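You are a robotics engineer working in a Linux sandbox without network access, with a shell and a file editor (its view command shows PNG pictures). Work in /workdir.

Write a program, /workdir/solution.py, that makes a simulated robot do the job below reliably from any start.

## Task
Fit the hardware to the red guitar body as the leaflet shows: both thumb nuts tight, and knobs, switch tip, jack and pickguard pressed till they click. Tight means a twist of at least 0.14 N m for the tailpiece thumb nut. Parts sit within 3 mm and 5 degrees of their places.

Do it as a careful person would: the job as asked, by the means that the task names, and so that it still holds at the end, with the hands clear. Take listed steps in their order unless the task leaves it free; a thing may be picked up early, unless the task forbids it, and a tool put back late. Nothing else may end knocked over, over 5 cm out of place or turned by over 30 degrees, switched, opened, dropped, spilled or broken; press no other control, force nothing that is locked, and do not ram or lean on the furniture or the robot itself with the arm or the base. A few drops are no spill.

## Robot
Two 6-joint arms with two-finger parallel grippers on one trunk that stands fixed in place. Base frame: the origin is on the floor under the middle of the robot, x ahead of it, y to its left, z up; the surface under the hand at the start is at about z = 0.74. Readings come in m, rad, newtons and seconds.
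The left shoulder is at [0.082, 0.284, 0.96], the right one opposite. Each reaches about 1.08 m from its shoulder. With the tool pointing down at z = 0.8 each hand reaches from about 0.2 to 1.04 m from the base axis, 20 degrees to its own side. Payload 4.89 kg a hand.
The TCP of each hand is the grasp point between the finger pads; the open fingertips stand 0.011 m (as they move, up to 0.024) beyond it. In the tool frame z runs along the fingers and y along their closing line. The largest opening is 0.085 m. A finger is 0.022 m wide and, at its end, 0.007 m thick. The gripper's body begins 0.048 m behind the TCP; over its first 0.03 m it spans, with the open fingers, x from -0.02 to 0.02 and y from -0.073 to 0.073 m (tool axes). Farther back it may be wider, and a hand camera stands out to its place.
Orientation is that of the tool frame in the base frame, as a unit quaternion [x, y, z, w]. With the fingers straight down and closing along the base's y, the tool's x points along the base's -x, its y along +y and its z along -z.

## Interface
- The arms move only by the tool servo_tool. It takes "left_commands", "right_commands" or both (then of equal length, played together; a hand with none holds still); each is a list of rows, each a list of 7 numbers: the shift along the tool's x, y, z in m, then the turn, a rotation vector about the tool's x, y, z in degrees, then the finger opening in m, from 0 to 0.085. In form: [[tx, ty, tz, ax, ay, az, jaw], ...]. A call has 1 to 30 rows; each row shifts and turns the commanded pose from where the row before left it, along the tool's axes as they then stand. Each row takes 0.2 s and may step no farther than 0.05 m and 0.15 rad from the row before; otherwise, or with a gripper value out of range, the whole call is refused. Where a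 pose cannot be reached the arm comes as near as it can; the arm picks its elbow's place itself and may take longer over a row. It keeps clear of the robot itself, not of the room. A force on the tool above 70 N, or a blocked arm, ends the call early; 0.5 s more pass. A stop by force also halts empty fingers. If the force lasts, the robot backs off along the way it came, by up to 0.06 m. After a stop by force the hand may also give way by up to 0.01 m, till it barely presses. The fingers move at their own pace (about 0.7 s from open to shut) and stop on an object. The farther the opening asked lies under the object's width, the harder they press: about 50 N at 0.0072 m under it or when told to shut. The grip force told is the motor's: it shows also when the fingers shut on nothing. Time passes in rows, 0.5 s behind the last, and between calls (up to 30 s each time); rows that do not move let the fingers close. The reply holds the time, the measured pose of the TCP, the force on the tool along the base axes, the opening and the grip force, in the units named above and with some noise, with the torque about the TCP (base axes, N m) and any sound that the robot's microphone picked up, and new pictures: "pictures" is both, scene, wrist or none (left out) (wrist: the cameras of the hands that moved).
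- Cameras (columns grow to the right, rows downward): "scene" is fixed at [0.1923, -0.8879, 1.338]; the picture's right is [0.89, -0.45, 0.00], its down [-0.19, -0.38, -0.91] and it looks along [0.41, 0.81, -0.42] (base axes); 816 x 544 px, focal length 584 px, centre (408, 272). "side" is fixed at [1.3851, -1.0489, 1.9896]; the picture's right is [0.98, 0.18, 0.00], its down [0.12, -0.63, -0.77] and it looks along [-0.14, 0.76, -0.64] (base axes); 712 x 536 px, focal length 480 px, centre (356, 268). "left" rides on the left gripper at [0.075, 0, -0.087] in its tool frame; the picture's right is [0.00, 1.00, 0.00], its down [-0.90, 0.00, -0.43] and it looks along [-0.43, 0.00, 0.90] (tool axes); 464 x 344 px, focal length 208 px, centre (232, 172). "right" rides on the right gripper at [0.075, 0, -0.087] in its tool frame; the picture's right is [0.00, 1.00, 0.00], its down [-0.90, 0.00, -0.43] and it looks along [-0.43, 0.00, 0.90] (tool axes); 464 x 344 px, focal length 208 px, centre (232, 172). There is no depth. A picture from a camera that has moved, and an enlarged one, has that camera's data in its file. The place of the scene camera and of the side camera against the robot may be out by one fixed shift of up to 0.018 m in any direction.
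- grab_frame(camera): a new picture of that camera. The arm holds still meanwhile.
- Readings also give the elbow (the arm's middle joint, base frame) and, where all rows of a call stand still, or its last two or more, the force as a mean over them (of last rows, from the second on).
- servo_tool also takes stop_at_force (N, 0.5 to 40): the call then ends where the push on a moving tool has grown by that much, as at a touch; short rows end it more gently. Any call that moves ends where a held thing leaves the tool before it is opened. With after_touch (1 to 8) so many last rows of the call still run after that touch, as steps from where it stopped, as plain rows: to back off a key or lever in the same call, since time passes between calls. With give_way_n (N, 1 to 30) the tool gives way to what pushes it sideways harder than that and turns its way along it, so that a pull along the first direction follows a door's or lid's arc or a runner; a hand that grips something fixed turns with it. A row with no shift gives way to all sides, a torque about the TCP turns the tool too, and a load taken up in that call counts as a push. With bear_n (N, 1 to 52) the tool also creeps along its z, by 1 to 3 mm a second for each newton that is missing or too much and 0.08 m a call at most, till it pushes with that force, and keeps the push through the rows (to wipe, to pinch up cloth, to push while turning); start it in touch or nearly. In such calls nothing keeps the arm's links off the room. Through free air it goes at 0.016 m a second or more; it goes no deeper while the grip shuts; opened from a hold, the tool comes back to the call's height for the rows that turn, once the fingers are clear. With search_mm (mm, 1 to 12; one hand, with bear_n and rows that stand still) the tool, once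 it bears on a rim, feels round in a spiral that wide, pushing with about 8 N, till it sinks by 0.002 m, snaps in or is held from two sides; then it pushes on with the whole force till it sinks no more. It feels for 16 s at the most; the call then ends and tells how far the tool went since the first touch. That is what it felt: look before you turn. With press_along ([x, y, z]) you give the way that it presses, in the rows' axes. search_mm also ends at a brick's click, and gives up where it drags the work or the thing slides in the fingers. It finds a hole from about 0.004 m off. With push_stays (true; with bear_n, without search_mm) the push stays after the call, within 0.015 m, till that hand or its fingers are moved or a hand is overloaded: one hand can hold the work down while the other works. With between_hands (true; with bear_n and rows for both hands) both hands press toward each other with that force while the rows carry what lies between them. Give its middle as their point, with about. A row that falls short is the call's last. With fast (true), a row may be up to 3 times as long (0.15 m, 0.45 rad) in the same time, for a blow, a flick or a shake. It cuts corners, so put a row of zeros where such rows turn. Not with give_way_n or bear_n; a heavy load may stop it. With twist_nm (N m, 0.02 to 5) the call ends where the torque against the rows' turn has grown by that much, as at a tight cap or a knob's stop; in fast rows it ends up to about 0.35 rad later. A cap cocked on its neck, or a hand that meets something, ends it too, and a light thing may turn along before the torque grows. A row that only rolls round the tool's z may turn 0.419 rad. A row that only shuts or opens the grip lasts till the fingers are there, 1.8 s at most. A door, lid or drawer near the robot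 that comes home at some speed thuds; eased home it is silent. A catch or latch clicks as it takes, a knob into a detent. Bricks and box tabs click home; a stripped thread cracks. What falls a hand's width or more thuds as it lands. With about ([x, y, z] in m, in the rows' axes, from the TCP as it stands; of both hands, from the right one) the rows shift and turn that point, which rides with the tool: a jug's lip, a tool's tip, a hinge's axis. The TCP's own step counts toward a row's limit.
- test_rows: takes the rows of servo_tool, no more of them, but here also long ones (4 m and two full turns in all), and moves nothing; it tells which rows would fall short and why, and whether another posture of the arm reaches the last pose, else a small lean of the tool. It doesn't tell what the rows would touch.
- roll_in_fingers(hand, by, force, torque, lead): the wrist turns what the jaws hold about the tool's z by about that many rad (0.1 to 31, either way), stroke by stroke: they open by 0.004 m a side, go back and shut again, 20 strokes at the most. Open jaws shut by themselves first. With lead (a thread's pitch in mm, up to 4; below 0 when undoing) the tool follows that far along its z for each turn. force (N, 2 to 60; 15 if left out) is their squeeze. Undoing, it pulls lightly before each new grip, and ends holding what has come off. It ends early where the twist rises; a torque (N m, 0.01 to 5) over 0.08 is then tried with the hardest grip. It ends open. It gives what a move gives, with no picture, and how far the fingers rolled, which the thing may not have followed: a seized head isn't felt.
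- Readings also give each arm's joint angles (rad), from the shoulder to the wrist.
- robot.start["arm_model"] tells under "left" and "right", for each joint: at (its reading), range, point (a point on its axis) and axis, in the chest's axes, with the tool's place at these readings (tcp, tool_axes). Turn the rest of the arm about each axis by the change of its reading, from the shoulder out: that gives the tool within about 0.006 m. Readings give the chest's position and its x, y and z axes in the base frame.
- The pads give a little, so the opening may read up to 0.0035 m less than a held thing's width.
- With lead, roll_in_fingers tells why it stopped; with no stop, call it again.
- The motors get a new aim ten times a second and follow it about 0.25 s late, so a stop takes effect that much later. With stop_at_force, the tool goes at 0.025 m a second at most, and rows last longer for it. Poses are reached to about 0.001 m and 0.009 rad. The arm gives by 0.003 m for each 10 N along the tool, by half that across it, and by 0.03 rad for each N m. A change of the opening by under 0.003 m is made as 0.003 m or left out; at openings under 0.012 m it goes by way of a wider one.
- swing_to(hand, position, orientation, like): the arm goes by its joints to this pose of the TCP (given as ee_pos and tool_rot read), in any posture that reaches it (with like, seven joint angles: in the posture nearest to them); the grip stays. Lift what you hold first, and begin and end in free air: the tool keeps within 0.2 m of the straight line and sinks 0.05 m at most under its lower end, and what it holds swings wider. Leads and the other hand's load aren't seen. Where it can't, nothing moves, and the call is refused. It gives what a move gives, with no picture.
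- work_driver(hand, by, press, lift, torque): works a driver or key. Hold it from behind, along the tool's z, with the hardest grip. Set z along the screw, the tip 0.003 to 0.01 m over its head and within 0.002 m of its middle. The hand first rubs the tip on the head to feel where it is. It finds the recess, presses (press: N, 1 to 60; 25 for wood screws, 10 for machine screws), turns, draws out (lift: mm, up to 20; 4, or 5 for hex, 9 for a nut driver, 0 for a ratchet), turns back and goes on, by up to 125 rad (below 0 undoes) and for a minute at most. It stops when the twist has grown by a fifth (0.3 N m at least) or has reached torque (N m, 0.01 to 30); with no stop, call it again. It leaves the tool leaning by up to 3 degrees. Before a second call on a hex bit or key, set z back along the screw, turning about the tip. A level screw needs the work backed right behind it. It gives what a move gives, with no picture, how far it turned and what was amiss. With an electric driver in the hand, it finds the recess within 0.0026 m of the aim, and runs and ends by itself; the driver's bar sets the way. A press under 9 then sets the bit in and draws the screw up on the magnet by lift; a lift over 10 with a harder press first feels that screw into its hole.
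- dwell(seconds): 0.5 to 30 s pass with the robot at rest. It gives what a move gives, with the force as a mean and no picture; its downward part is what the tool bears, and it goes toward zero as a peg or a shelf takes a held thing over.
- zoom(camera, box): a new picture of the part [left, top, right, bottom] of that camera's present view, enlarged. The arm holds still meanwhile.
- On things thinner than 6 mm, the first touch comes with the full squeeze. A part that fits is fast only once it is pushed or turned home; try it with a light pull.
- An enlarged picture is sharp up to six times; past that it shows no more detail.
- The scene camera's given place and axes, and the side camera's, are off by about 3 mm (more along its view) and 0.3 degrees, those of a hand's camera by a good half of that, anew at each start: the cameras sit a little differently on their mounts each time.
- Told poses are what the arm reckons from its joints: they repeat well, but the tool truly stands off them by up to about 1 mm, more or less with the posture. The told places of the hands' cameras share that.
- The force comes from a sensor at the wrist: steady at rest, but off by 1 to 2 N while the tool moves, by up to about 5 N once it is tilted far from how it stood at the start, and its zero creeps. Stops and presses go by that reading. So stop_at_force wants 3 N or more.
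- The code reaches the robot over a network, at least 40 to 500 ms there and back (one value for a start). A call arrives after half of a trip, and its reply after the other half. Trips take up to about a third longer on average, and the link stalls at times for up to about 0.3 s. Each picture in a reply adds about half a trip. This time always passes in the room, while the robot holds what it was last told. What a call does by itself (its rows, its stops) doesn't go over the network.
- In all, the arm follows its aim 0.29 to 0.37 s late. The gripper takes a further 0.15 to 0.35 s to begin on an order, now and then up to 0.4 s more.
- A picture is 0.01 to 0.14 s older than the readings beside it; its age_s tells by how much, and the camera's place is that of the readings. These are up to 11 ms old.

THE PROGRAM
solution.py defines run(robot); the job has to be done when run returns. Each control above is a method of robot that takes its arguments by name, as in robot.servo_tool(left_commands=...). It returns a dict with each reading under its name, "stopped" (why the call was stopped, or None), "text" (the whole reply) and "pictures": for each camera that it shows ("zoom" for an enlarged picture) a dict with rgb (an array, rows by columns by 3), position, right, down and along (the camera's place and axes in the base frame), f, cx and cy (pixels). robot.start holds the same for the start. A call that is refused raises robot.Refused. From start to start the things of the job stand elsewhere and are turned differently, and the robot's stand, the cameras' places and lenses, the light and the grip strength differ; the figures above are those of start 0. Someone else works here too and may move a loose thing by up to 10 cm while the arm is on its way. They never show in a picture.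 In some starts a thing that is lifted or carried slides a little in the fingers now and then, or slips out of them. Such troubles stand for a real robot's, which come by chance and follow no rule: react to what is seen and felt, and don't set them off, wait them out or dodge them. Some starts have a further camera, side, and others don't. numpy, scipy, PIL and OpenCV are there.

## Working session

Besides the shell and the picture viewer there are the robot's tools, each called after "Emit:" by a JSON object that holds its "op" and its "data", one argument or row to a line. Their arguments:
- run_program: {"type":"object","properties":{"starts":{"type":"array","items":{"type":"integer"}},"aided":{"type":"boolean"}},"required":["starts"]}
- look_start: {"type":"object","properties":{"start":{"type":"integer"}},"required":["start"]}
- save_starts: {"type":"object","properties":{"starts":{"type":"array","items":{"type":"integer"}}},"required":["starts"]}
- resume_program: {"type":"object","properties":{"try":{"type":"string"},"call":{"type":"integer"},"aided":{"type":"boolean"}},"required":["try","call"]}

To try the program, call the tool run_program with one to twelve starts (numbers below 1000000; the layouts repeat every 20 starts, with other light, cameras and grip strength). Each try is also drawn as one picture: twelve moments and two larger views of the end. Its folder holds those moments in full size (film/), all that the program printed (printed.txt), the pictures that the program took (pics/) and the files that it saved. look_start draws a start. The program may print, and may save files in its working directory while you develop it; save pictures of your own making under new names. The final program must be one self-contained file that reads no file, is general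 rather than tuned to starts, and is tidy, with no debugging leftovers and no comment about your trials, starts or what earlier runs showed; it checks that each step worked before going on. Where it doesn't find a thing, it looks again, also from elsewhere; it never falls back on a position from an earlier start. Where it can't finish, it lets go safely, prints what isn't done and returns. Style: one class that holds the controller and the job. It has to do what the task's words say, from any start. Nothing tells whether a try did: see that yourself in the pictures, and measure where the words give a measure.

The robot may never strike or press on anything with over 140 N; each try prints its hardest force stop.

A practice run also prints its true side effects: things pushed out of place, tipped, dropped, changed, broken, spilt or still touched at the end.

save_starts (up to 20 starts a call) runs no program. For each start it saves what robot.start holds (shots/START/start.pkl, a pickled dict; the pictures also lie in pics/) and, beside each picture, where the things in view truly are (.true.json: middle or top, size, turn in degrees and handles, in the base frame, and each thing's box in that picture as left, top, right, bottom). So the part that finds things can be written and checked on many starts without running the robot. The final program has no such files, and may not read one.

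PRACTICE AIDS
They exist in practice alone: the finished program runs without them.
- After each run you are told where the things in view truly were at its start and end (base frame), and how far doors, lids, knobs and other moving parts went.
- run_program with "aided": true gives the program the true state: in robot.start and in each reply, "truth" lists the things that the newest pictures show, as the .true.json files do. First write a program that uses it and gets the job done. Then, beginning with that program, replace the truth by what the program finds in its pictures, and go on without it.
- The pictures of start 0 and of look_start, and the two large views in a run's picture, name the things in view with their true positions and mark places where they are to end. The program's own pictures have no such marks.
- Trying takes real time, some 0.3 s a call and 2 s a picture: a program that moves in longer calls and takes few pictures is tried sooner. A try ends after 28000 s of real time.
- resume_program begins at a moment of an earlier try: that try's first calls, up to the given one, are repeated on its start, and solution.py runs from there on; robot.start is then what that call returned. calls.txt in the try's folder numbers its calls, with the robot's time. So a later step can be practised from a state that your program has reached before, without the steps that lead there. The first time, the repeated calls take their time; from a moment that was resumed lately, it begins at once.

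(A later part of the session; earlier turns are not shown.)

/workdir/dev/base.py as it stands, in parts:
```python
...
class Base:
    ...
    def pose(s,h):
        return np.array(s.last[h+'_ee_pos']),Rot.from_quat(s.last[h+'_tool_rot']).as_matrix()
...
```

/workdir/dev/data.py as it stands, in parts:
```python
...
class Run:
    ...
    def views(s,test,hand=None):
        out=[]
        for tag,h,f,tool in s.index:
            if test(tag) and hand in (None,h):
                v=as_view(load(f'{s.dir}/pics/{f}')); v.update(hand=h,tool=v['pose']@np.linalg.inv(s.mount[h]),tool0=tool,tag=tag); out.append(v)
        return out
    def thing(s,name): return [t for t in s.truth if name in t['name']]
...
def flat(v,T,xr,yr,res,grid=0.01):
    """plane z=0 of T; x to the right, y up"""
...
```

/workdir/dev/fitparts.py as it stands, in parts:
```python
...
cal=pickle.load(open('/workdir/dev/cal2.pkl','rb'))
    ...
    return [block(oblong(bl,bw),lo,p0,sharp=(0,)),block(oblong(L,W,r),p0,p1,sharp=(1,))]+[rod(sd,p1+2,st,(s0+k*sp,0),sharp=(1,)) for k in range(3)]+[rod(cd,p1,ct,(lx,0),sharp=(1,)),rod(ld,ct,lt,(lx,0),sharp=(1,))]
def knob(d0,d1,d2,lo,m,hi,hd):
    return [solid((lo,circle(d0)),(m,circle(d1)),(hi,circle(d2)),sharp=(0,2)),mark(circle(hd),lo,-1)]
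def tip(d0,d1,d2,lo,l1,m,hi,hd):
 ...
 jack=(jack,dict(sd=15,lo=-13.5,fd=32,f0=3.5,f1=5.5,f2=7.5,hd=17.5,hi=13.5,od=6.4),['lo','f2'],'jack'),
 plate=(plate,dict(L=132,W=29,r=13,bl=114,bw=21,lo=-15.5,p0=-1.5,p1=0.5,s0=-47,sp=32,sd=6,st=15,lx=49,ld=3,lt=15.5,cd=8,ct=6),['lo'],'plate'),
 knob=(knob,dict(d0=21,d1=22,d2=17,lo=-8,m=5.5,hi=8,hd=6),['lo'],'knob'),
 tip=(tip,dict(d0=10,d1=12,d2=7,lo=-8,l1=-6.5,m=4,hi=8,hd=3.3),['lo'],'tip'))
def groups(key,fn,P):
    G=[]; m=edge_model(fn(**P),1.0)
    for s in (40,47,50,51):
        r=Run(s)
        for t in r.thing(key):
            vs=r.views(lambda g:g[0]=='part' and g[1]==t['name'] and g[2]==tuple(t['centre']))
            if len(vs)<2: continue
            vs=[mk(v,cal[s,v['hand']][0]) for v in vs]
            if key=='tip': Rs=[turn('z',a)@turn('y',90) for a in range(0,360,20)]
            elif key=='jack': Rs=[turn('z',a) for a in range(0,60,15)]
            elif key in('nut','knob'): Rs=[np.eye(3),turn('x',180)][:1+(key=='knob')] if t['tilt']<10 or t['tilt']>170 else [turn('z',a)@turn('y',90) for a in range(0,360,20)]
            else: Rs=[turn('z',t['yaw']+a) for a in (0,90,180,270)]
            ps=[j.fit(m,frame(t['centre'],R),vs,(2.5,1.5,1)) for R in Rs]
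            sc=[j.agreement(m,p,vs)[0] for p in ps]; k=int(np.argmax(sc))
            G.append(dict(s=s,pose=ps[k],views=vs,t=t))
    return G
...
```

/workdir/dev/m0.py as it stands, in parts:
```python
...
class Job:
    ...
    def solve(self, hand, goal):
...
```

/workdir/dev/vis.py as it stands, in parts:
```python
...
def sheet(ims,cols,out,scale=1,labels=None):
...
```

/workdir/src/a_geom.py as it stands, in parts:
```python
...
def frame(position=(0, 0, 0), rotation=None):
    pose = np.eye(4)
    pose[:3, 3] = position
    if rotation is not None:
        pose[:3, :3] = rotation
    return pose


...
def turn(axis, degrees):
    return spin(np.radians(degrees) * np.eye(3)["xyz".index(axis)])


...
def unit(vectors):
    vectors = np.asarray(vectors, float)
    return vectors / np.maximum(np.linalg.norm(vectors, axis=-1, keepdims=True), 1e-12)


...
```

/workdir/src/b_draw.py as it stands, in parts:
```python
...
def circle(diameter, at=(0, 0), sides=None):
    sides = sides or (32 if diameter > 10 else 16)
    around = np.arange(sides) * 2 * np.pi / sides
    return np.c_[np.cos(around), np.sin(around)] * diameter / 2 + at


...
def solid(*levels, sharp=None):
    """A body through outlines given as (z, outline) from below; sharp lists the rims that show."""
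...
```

View /workdir/view/a.png

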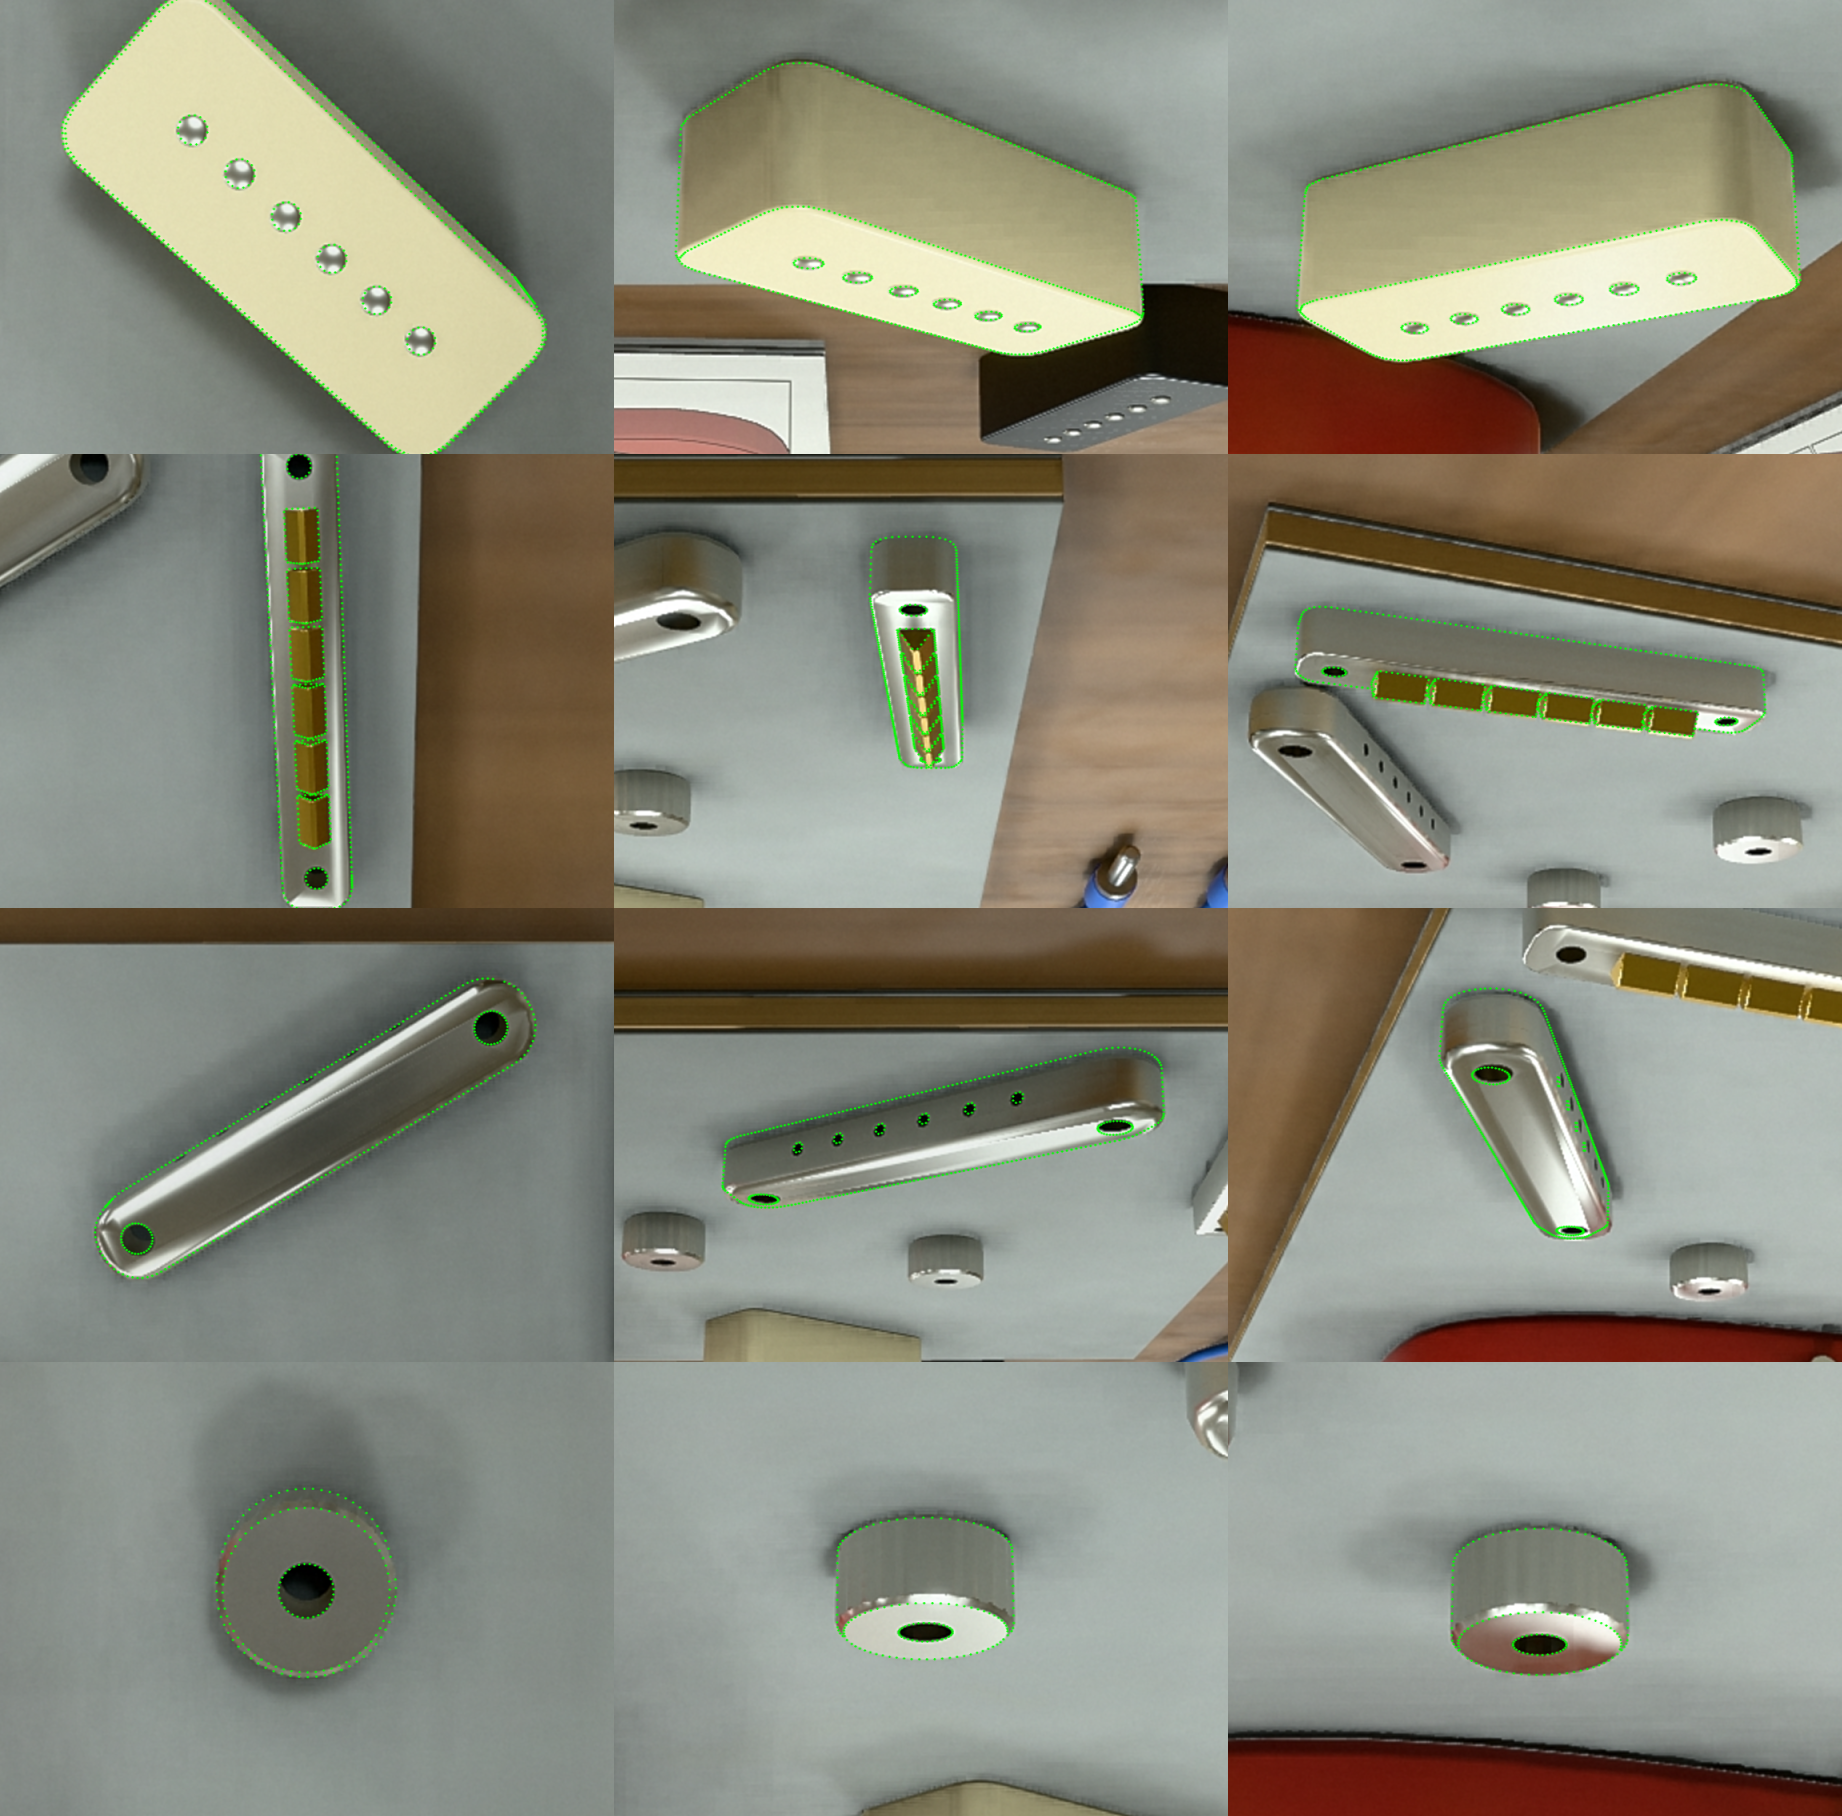

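```bash
cd /workdir && python3 dev/fitparts.py jack plate knob tip
```

```text
jack
{'sd': 15.78, 'lo': -13.5, 'fd': 31.99, 'f0': 4.36, 'f1': 6.48, 'f2': 7.5, 'hd': 17.08, 'hi': 13.46, 'od': 6.14}
   40 [-1.5 -0.1  0.7] z 0.7627 tilt 0.1 0 [0.8, 0.84, 0.79, 0.8, 0.74]
   47 [ 1.5 -1.   1. ] z 0.7630 tilt 0.3 0 [0.8, 0.84, 0.83, 0.81, 0.74]
   50 [-1.5 -0.2  0.7] z 0.7627 tilt 0.1 0 [0.84, 0.75, 0.79, 0.81, 0.76]
   51 [-1.  -0.5  0.9] z 0.7539 tilt 0.2 0 [0.75, 0.76, 0.79, 0.74, 0.74]
plate
{'L': 131.95, 'W': 29.01, 'r': 12.62, 'bl': 113.73, 'bw': 19.87, 'lo': -15.5, 'p0': -1.81, 'p1': 0.64, 's0': -47.04, 'sp': 32.41, 'sd': 5.67, 'st': 14.29, 'lx': 49.33, 'ld': 2.13, 'lt': 15.72, 'cd': 8.5, 'ct': 6.38}
   40 [-1.1 -0.1  0.1] z 0.7641 tilt 1.7 0 [0.54, 0.56, 0.54, 0.58]
   47 [ 1.5 -0.5  0.1] z 0.7641 tilt 4.2 0 [0.62, 0.47, 0.54]
   50 [-1.  -0.6  0.1] z 0.7641 tilt 1.4 0 [0.56, 0.72, 0.64, 0.63]
   51 [-0.4 -0.3  0.3] z 0.7643 tilt 1.8 0 [0.5, 0.48, 0.51]
knob
{'d0': 21.6, 'd1': 20.8, 'd2': 17.2, 'lo': -8.0, 'm': 5.77, 'hi': 7.83, 'hd': 6.25}
   40 [-1.9  0.4 -0.1] z 0.7479 tilt 179.2 180 [0.72, 0.78]
   40 [-1.5 -0.2  0.2] z 0.7572 tilt 0.6 0 [0.64, 0.78, 0.74, 0.67, 0.7]
   47 [ 1.2 -0.9  0.5] z 0.7575 tilt 0.1 0 [0.71, 0.7, 0.76, 0.78, 0.69]
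   50 [-1.5 -0.2  0.5] z 0.7575 tilt 0.2 0 [0.66, 0.77, 0.79, 0.83, 0.71]
   51 [-1.1 -0.7  0.3] z 0.7573 tilt 0.6 0 [0.63, 0.69, 0.74, 0.79, 0.69]
tip
{'d0': 10.47, 'd1': 11.82, 'd2': 6.13, 'lo': -8.0, 'l1': -5.79, 'm': 4.76, 'hi': 7.7, 'hd': 3.54}
   40 [-0.9  0.4  0.3] z 0.7463 tilt 90.0 90 [0.94, 0.83, 0.82, 0.89]
   47 [ 1.3 -0.4 -0.1] z 0.7549 tilt 90.3 90 [0.92, 0.78, 0.83, 0.86, 0.83]
   50 [-0.7  0.1 -0.2] z 0.7548 tilt 89.6 90 [0.88, 0.84, 0.83, 0.8, 0.85]
   51 [-1.1 -0.2 -0.2] z 0.7548 tilt 90.1 90 [0.9, 0.59, 0.73, 0.78, 0.77]
```

View /workdir/view/a.png

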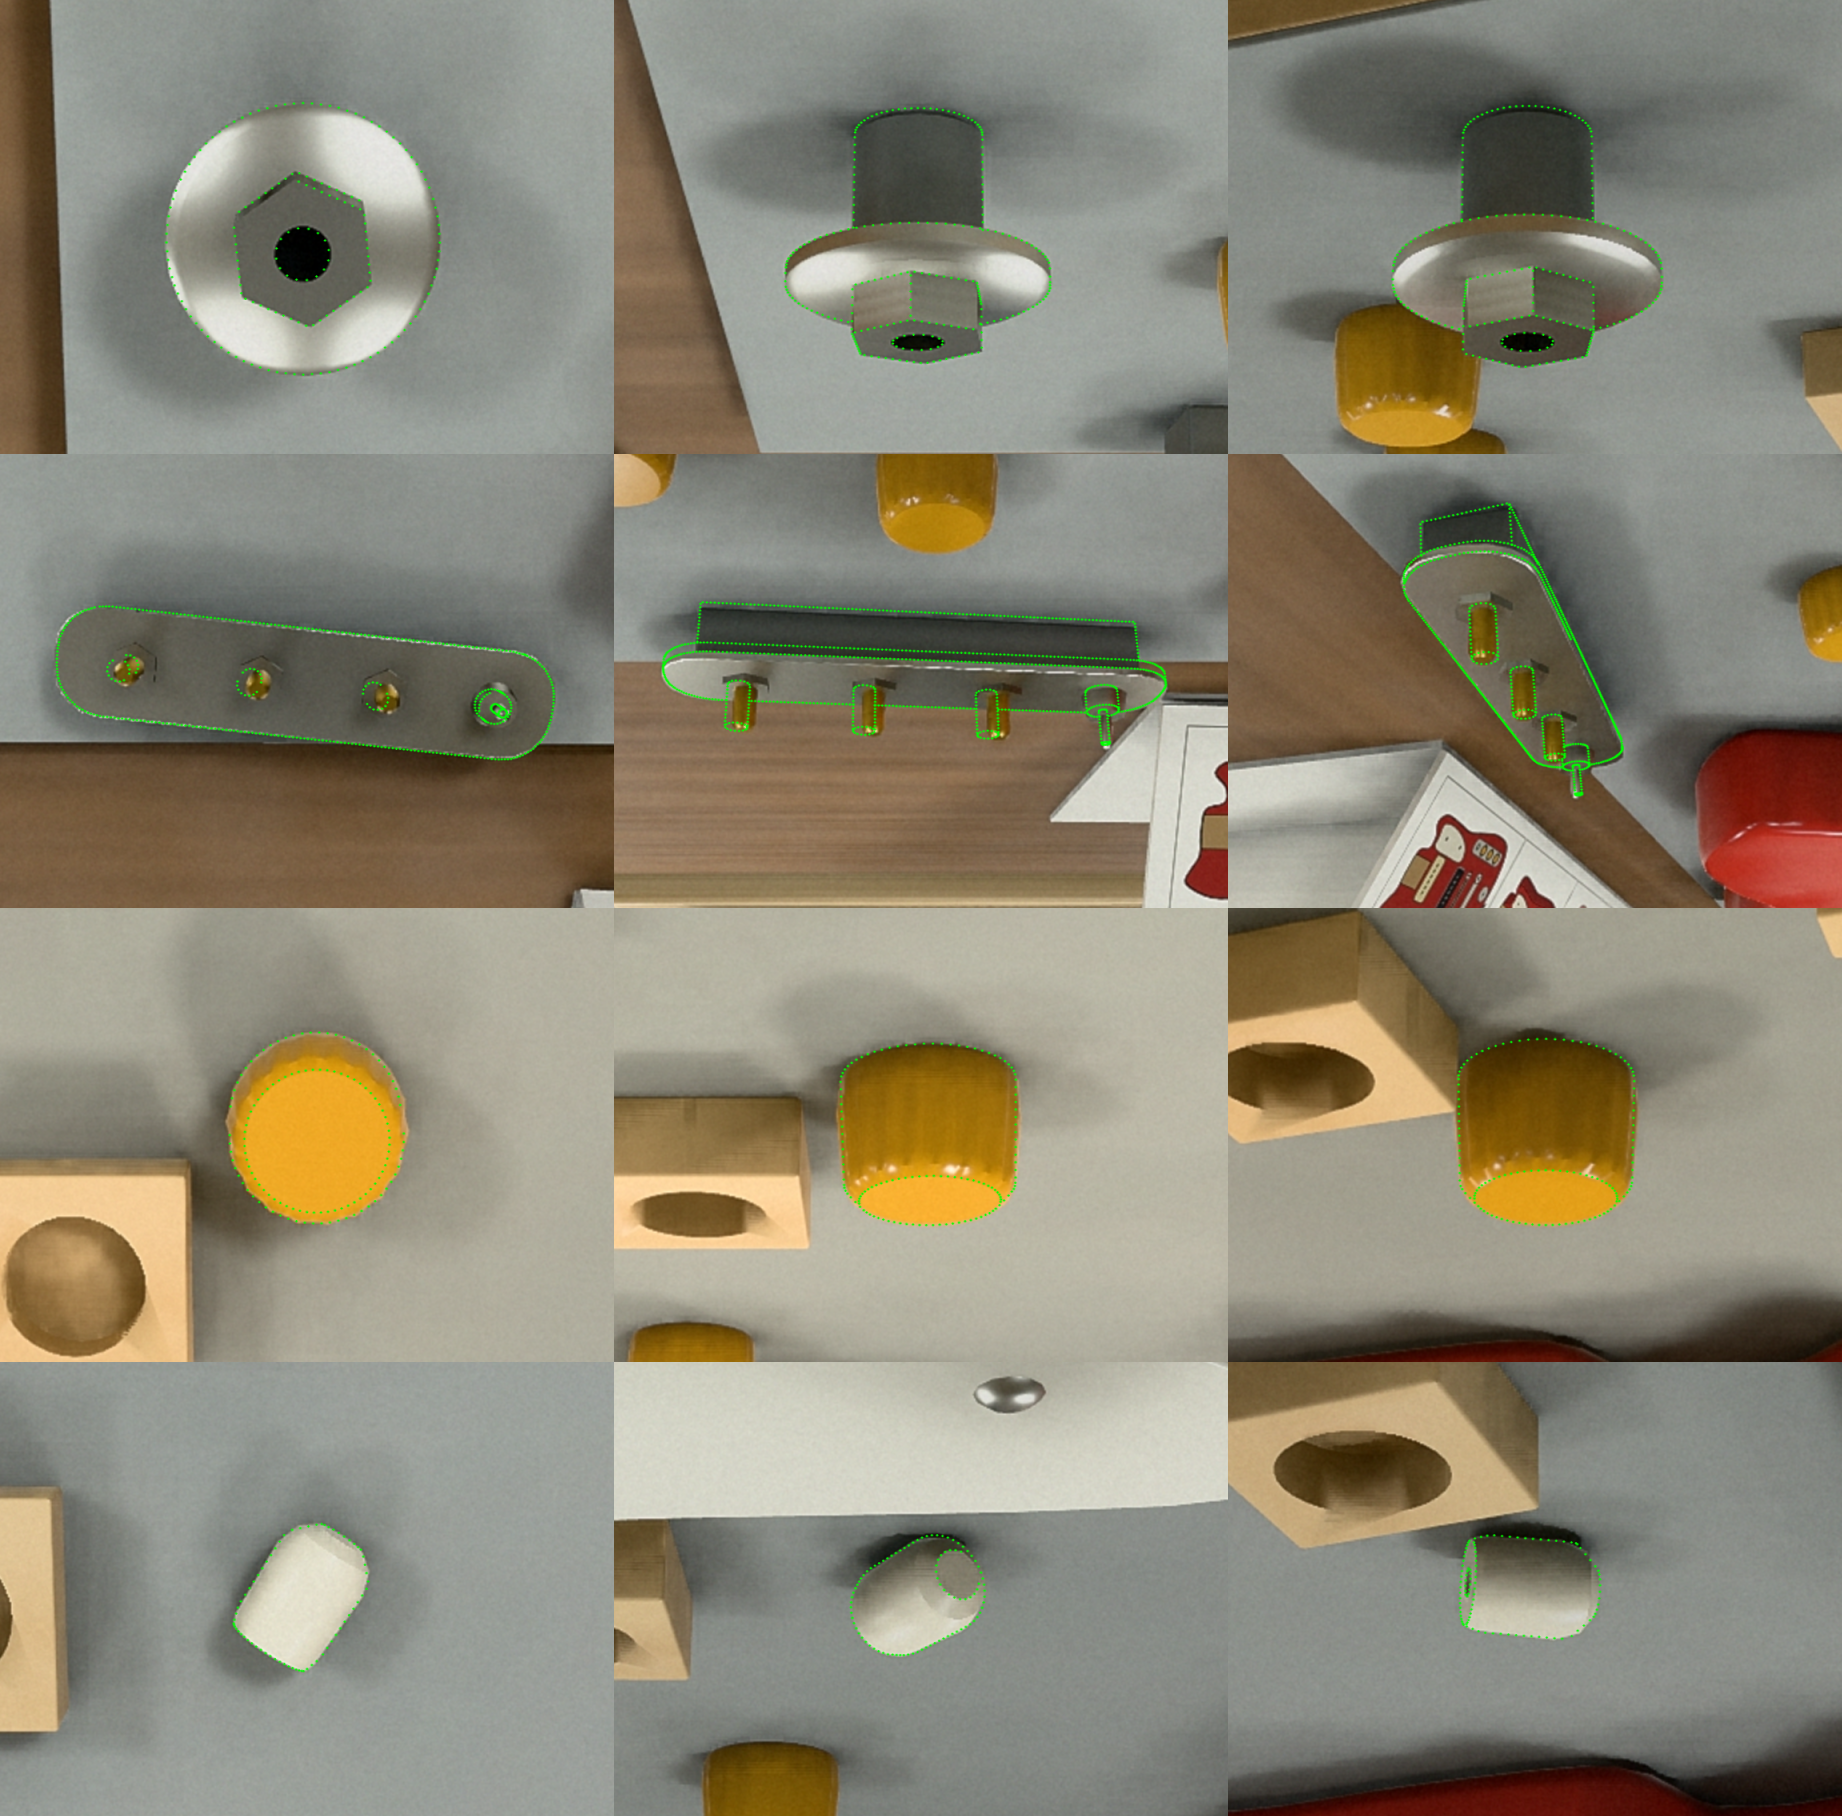

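```bash
cd /workdir && python3 - <<'E'
s=open('dev/fitparts.py').read()
s=s.replace("lo=-15.5,p0=-1.5,p1=0.5,s0=-47,sp=32,sd=6,st=15,lx=49,ld=3,lt=15.5,cd=8,ct=6)","lo=-15.5,p0=-0.8,p1=0.7,s0=-46,sp=33,sd=6,st=14.7,lx=50,ld=3,lt=15.5,cd=9,ct=6.3)").replace("bl=114,bw=21,","bl=114,bw=20.5,")
s=s.replace("def knob(d0,d1,d2,lo,m,hi,hd):\n    return [solid((lo,circle(d0)),(m,circle(d1)),(hi,circle(d2)),sharp=(0,2))","def knob(d0,d1,d2,lo,m,hi,hd,db,zb):\n    return [solid((lo,circle(d0)),(zb,circle(db)),(m,circle(d1)),(hi,circle(d2)),sharp=(0,3))").replace("dict(d0=21,d1=22,d2=17,lo=-8,m=5.5,hi=8,hd=6),['lo']","dict(d0=21,d1=20.5,d2=17,lo=-8,m=5.8,hi=8,hd=6,db=22,zb=-3),['lo']")
s=s.replace("ps=[j.fit(m,frame(t['centre'],R),vs,(2.5,1.5,1)) for R in Rs]","ps=[j.fit(m,frame(t['centre'],R),vs,(2.5,1.5,1),(frame(t['centre'],R),np.eye(3),(2,2,2,.05,.05,9) if t['tilt']==0 else (2,2,2,20,20,20))) for R in Rs]").replace("views=vs,t=t))","views=vs,t=t,spread=(8,8,8,.01,.01,20) if t['tilt']==0 else (8,8,8,20,20,20)))")
open('dev/fitparts.py','w').write(s)
E
python3 dev/fitparts.py plate knob tail bridge | grep -v '^  '; cp view/a.png view/b.png; cat > dev/guard0.py <<'E'
exec(open('/workdir/dev/fitparts.py').read().split("if __name__")[0])
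r=Run(47); vs=[mk(v,cal[47,'right'][0]) for v in r.views(lambda g:g[0]=='part' and 'guard' in g[1])]
print(r.thing('guard'))
def ray(v,p): return v.pose[:3,:3]@unit(np.r_[(np.array(p)-v.centre)/v.f,1])
def tri(obs):
    A=np.zeros((3,3));b=np.zeros(3)
    for v,p in obs:
        d=ray(v,p); M=np.eye(3)-np.outer(d,d); A+=M; b+=M@v.pose[:3,3]
    return np.linalg.solve(A,b)
k=1/0.8
a=tri([(vs[0],(124*k,(417-275)*k)),(vs[3],((1340-1113)*k,(403-275)*k)),(vs[4],((1633-1484)*k,(461-275)*k)),(vs[2],((902-742)*k,(409-275)*k))])
b=tri([(vs[0],(251*k,(417-275)*k)),(vs[3],((1259-1113)*k,(451-275)*k)),(vs[4],((1715-1484)*k,(386-275)*k)),(vs[2],((945-742)*k,(450-275)*k))])
print(a,b,np.linalg.norm(a-b))
x=unit(a-b); z=unit(UP-x*(UP@x)); T=frame((a+b)/2,np.c_[x,np.cross(z,x),z])
def flat2(v,T): return flat(dict(rgb=v.rgb,pose=v.pose,f=v.f,centre=v.centre),T,(-0.07,0.07),(-0.035,0.035),0.0001,0)
# roll so that masks of two views agree
best=[]
for roll in np.arange(-12,13,1):
    Tr=T@frame((0,0,-0.0005),turn('x',roll)); ms=[(flat2(v,Tr)[::3,::3].min(axis=2)>195) for v in (vs[0],vs[3],vs[4],vs[2])]
    best.append((np.std(ms,axis=0).mean(),roll))
print(sorted(best)[:3]); T=T@frame((0,0,-0.0005),turn('x',min(best)[1]))
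im=flat2(vs[0],T); m=ndimage.binary_fill_holes(im.min(axis=2)>180); lab,n=ndimage.label(m); m=lab==lab[350,700]
c=max(cv2.findContours(m.astype(np.uint8),0,1)[0],key=len); ap=cv2.approxPolyDP(c,2.5,True)[:,0]
print([(round(p[0]*.1-70,1),round(35-p[1]*.1,1)) for p in ap.tolist()])
for p in ap: cv2.circle(im,tuple(int(x) for x in p),4,(255,0,0),-1)
pickle.dump(T,open('/workdir/dev/guardT.pkl','wb'))
sheet([im,cv2.resize(vs[1].rgb[100:260],None,fx=3,fy=3,interpolation=cv2.INTER_CUBIC)]+[cv2.resize(v['rgb'][100:260],None,fx=3,fy=3,interpolation=cv2.INTER_CUBIC) for v in Run(51).views(lambda g:g[0]=='part' and 'guard' in g[1] and g[3]==1)],1,'/workdir/view/a.png',0.8)
E
python3 dev/guard0.py
```

```text
plate
{'L': 131.82, 'W': 29.41, 'r': 12.89, 'bl': 113.55, 'bw': 20.34, 'lo': -15.5, 'p0': -1.56, 'p1': -0.1, 's0': -45.07, 'sp': 33.05, 'sd': 5.61, 'st': 13.85, 'lx': 50.06, 'ld': 3.11, 'lt': 14.68, 'cd': 9.85, 'ct': 6.34}
knob
{'d0': 21.16, 'd1': 20.16, 'd2': 17.15, 'lo': -8.0, 'm': 6.59, 'hi': 7.98, 'hd': 6.2, 'db': 22.36, 'zb': -3.33}
tail
{'L': 99.64, 'W': 17.35, 'r': 7.6, 'lo': -5.5, 'hi': 6.2, 'c': 1.27, 'd': 1.8, 'hd': 6.42, 'hx': 41.15, 'sd': 2.41, 'sz': 0.42, 'sp': 10.24}
bridge
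{'L': 87.09, 'W': 13.08, 'r': 4.0, 'lo': -6.5, 'hi': 2.34, 'c': 1.0, 'hd': 4.16, 'hx': 37.09, 'sl': 9.05, 'sw': 5.83, 'sh': 6.09, 'sp': 10.21}Traceback (most recent call last):
  File "/workdir/dev/guard0.py", line 1, in <module>
    exec(open('/workdir/dev/fitparts.py').read().split("if __name__")[0])
    ~~~~^^^^^^^^^^^^^^^^^^^^^^^^^^^^^^^^^^^^^^^^^^^^^^^^^^^^^^^^^^^^^^^^^
  File "<string>", line 1
    exec(open('/workdir/dev/fitfing.py').read().split("
                                                      ^
SyntaxError: unterminated string literal (detected at line 1)
```

View /workdir/view/a.png

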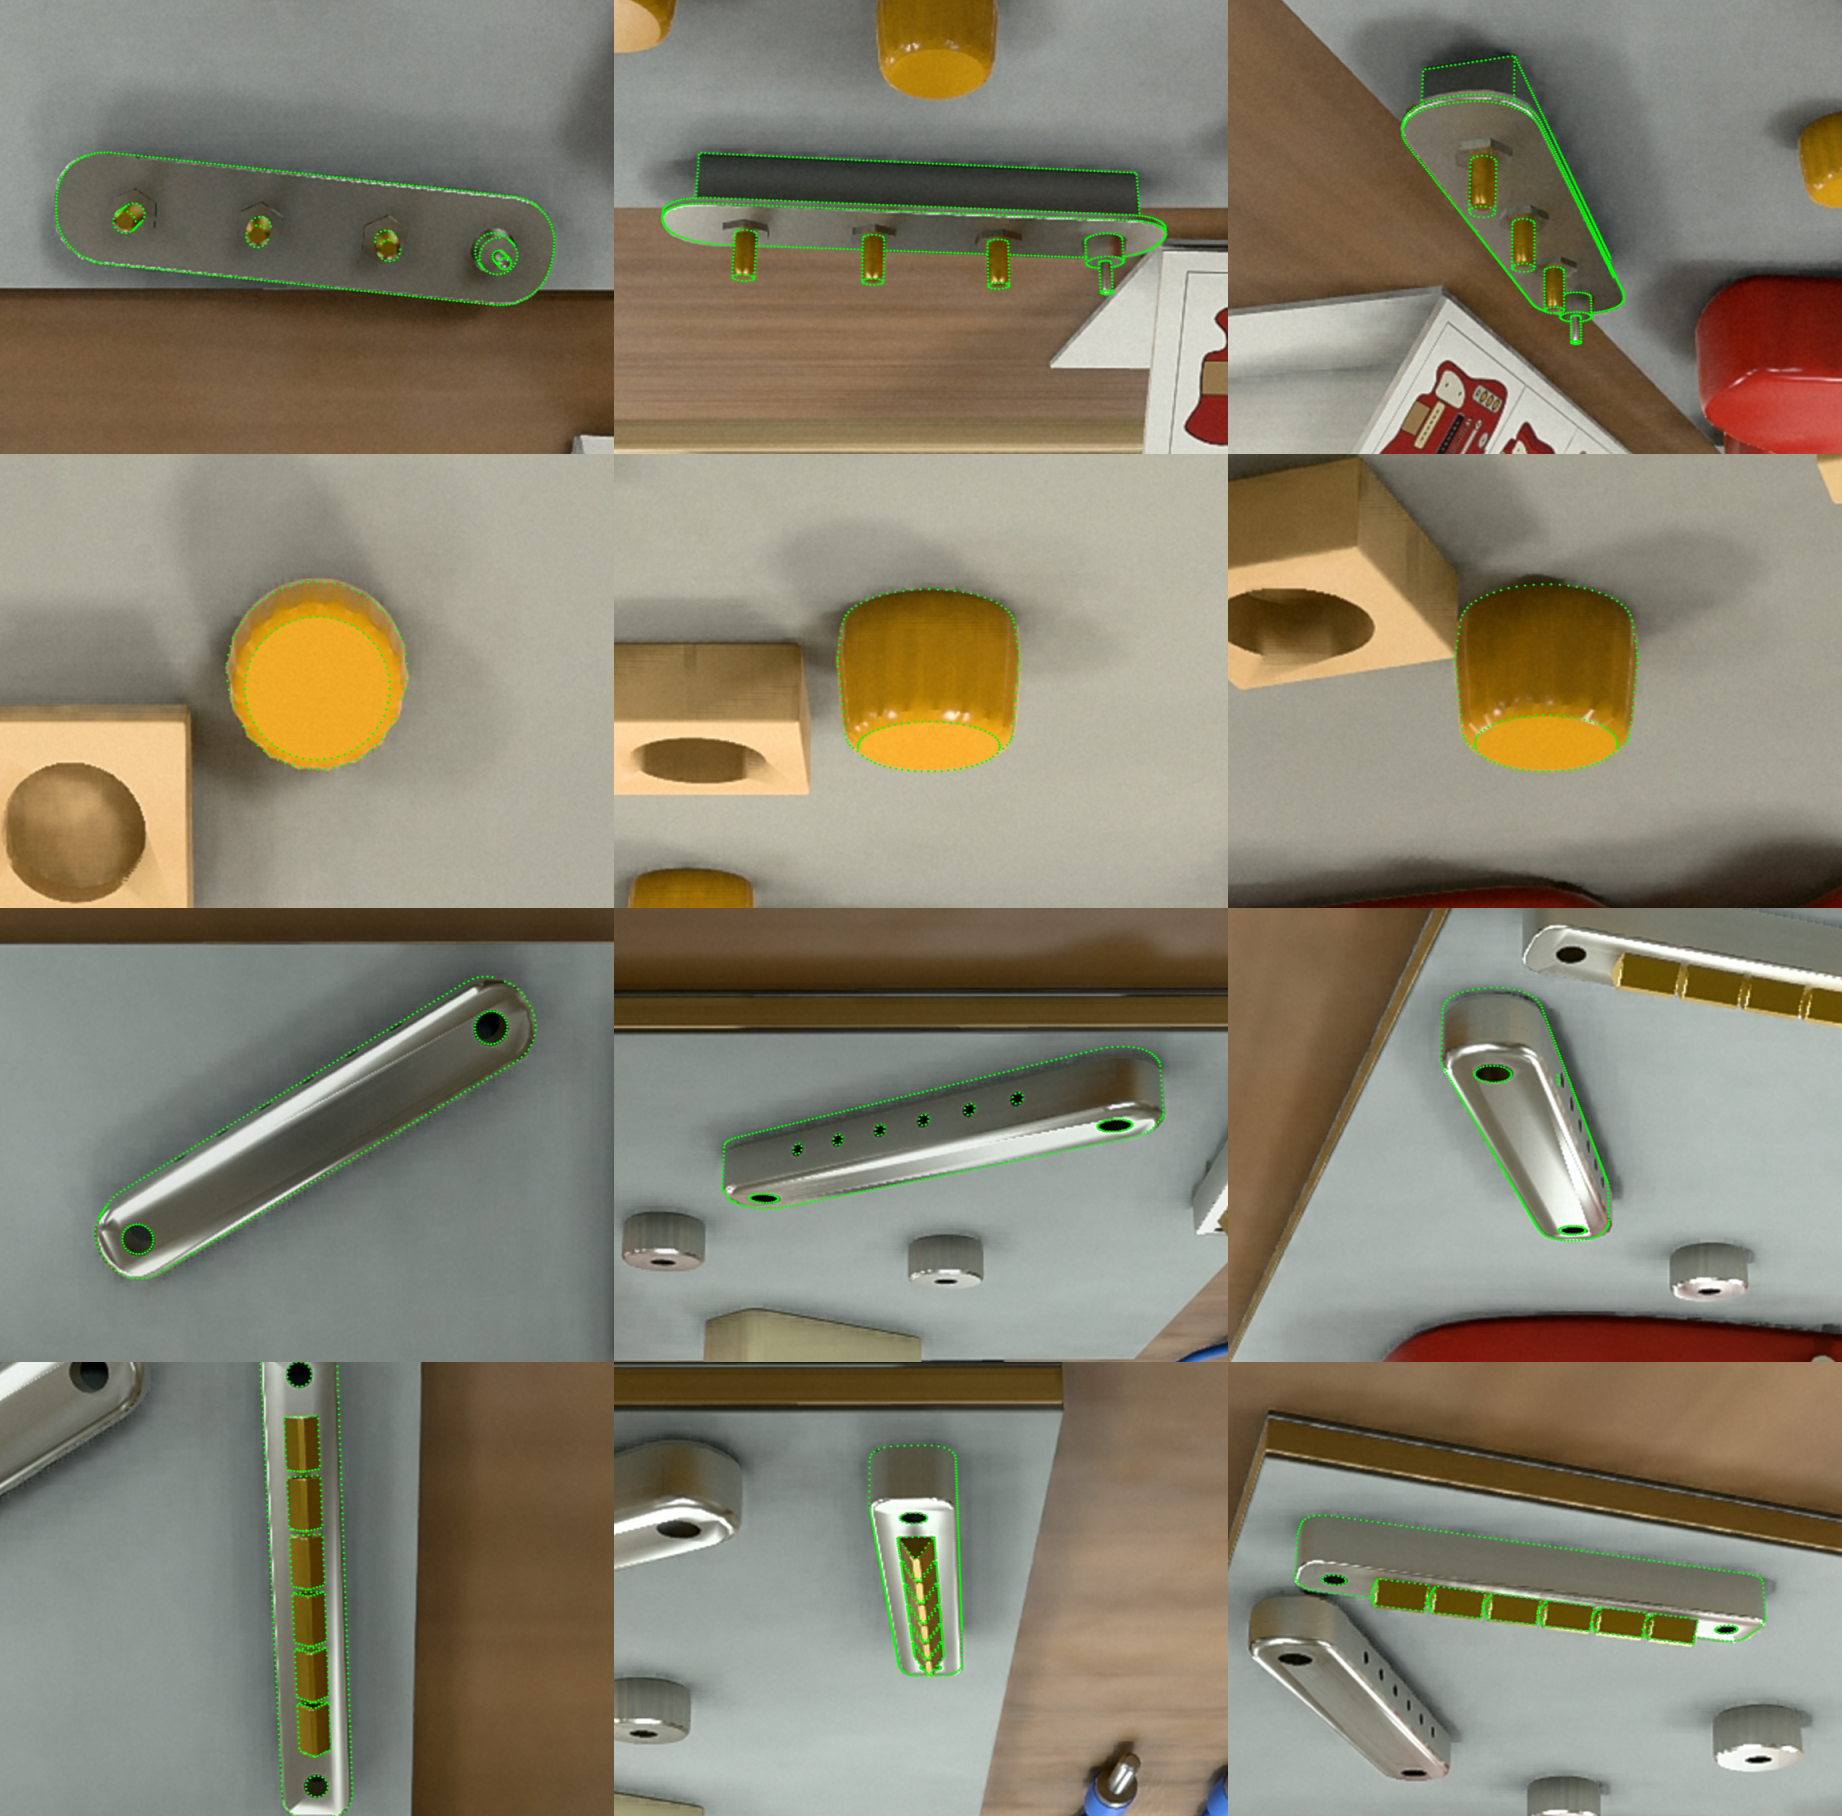

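```bash
cd /workdir && sed -i "1s/.*/exec(open('\/workdir\/dev\/fitparts.py').read().rsplit('if __name'+'__',1)[0])/" dev/guard0.py && python3 dev/guard0.py
```

```text
[{'name': 'raised pickguard', 'centre': [0.613, -0.271, 0.758], 'size': [0.121, 0.049, 0.017], 'yaw': -90.0, 'tilt': 2, 'foot_top_z': [0.748, 0.769]}]
[ 0.6146 -0.3005  0.768 ] [ 0.6148 -0.2405  0.7665] 0.060022321722385266
[(np.float64(0.042192770689210575), np.int64(0)), (np.float64(0.04374713930173615), np.int64(1)), (np.float64(0.044507121099409366), np.int64(-1))]
[(-59.8, 17.5), (-58.9, 10.8), (-55.0, 3.7), (-50.1, -2.0), (-43.7, -6.7), (-35.1, -11.0), (-25.9, -14.6), (-15.3, -17.9), (-5.2, -20.2), (8.1, -22.3), (25.5, -23.7), (39.1, -23.6), (41.2, -23.1), (47.1, -22.7), (55.1, -20.8), (60.1, -17.6), (61.4, -13.8), (60.3, -7.2), (56.0, 4.4), (55.7, 8.2), (55.9, 14.8), (54.6, 19.3), (49.5, 22.6), (40.7, 24.2), (29.0, 24.7), (-2.5, 24.3), (-31.4, 24.9), (-45.1, 24.5), (-56.2, 22.2)]
```

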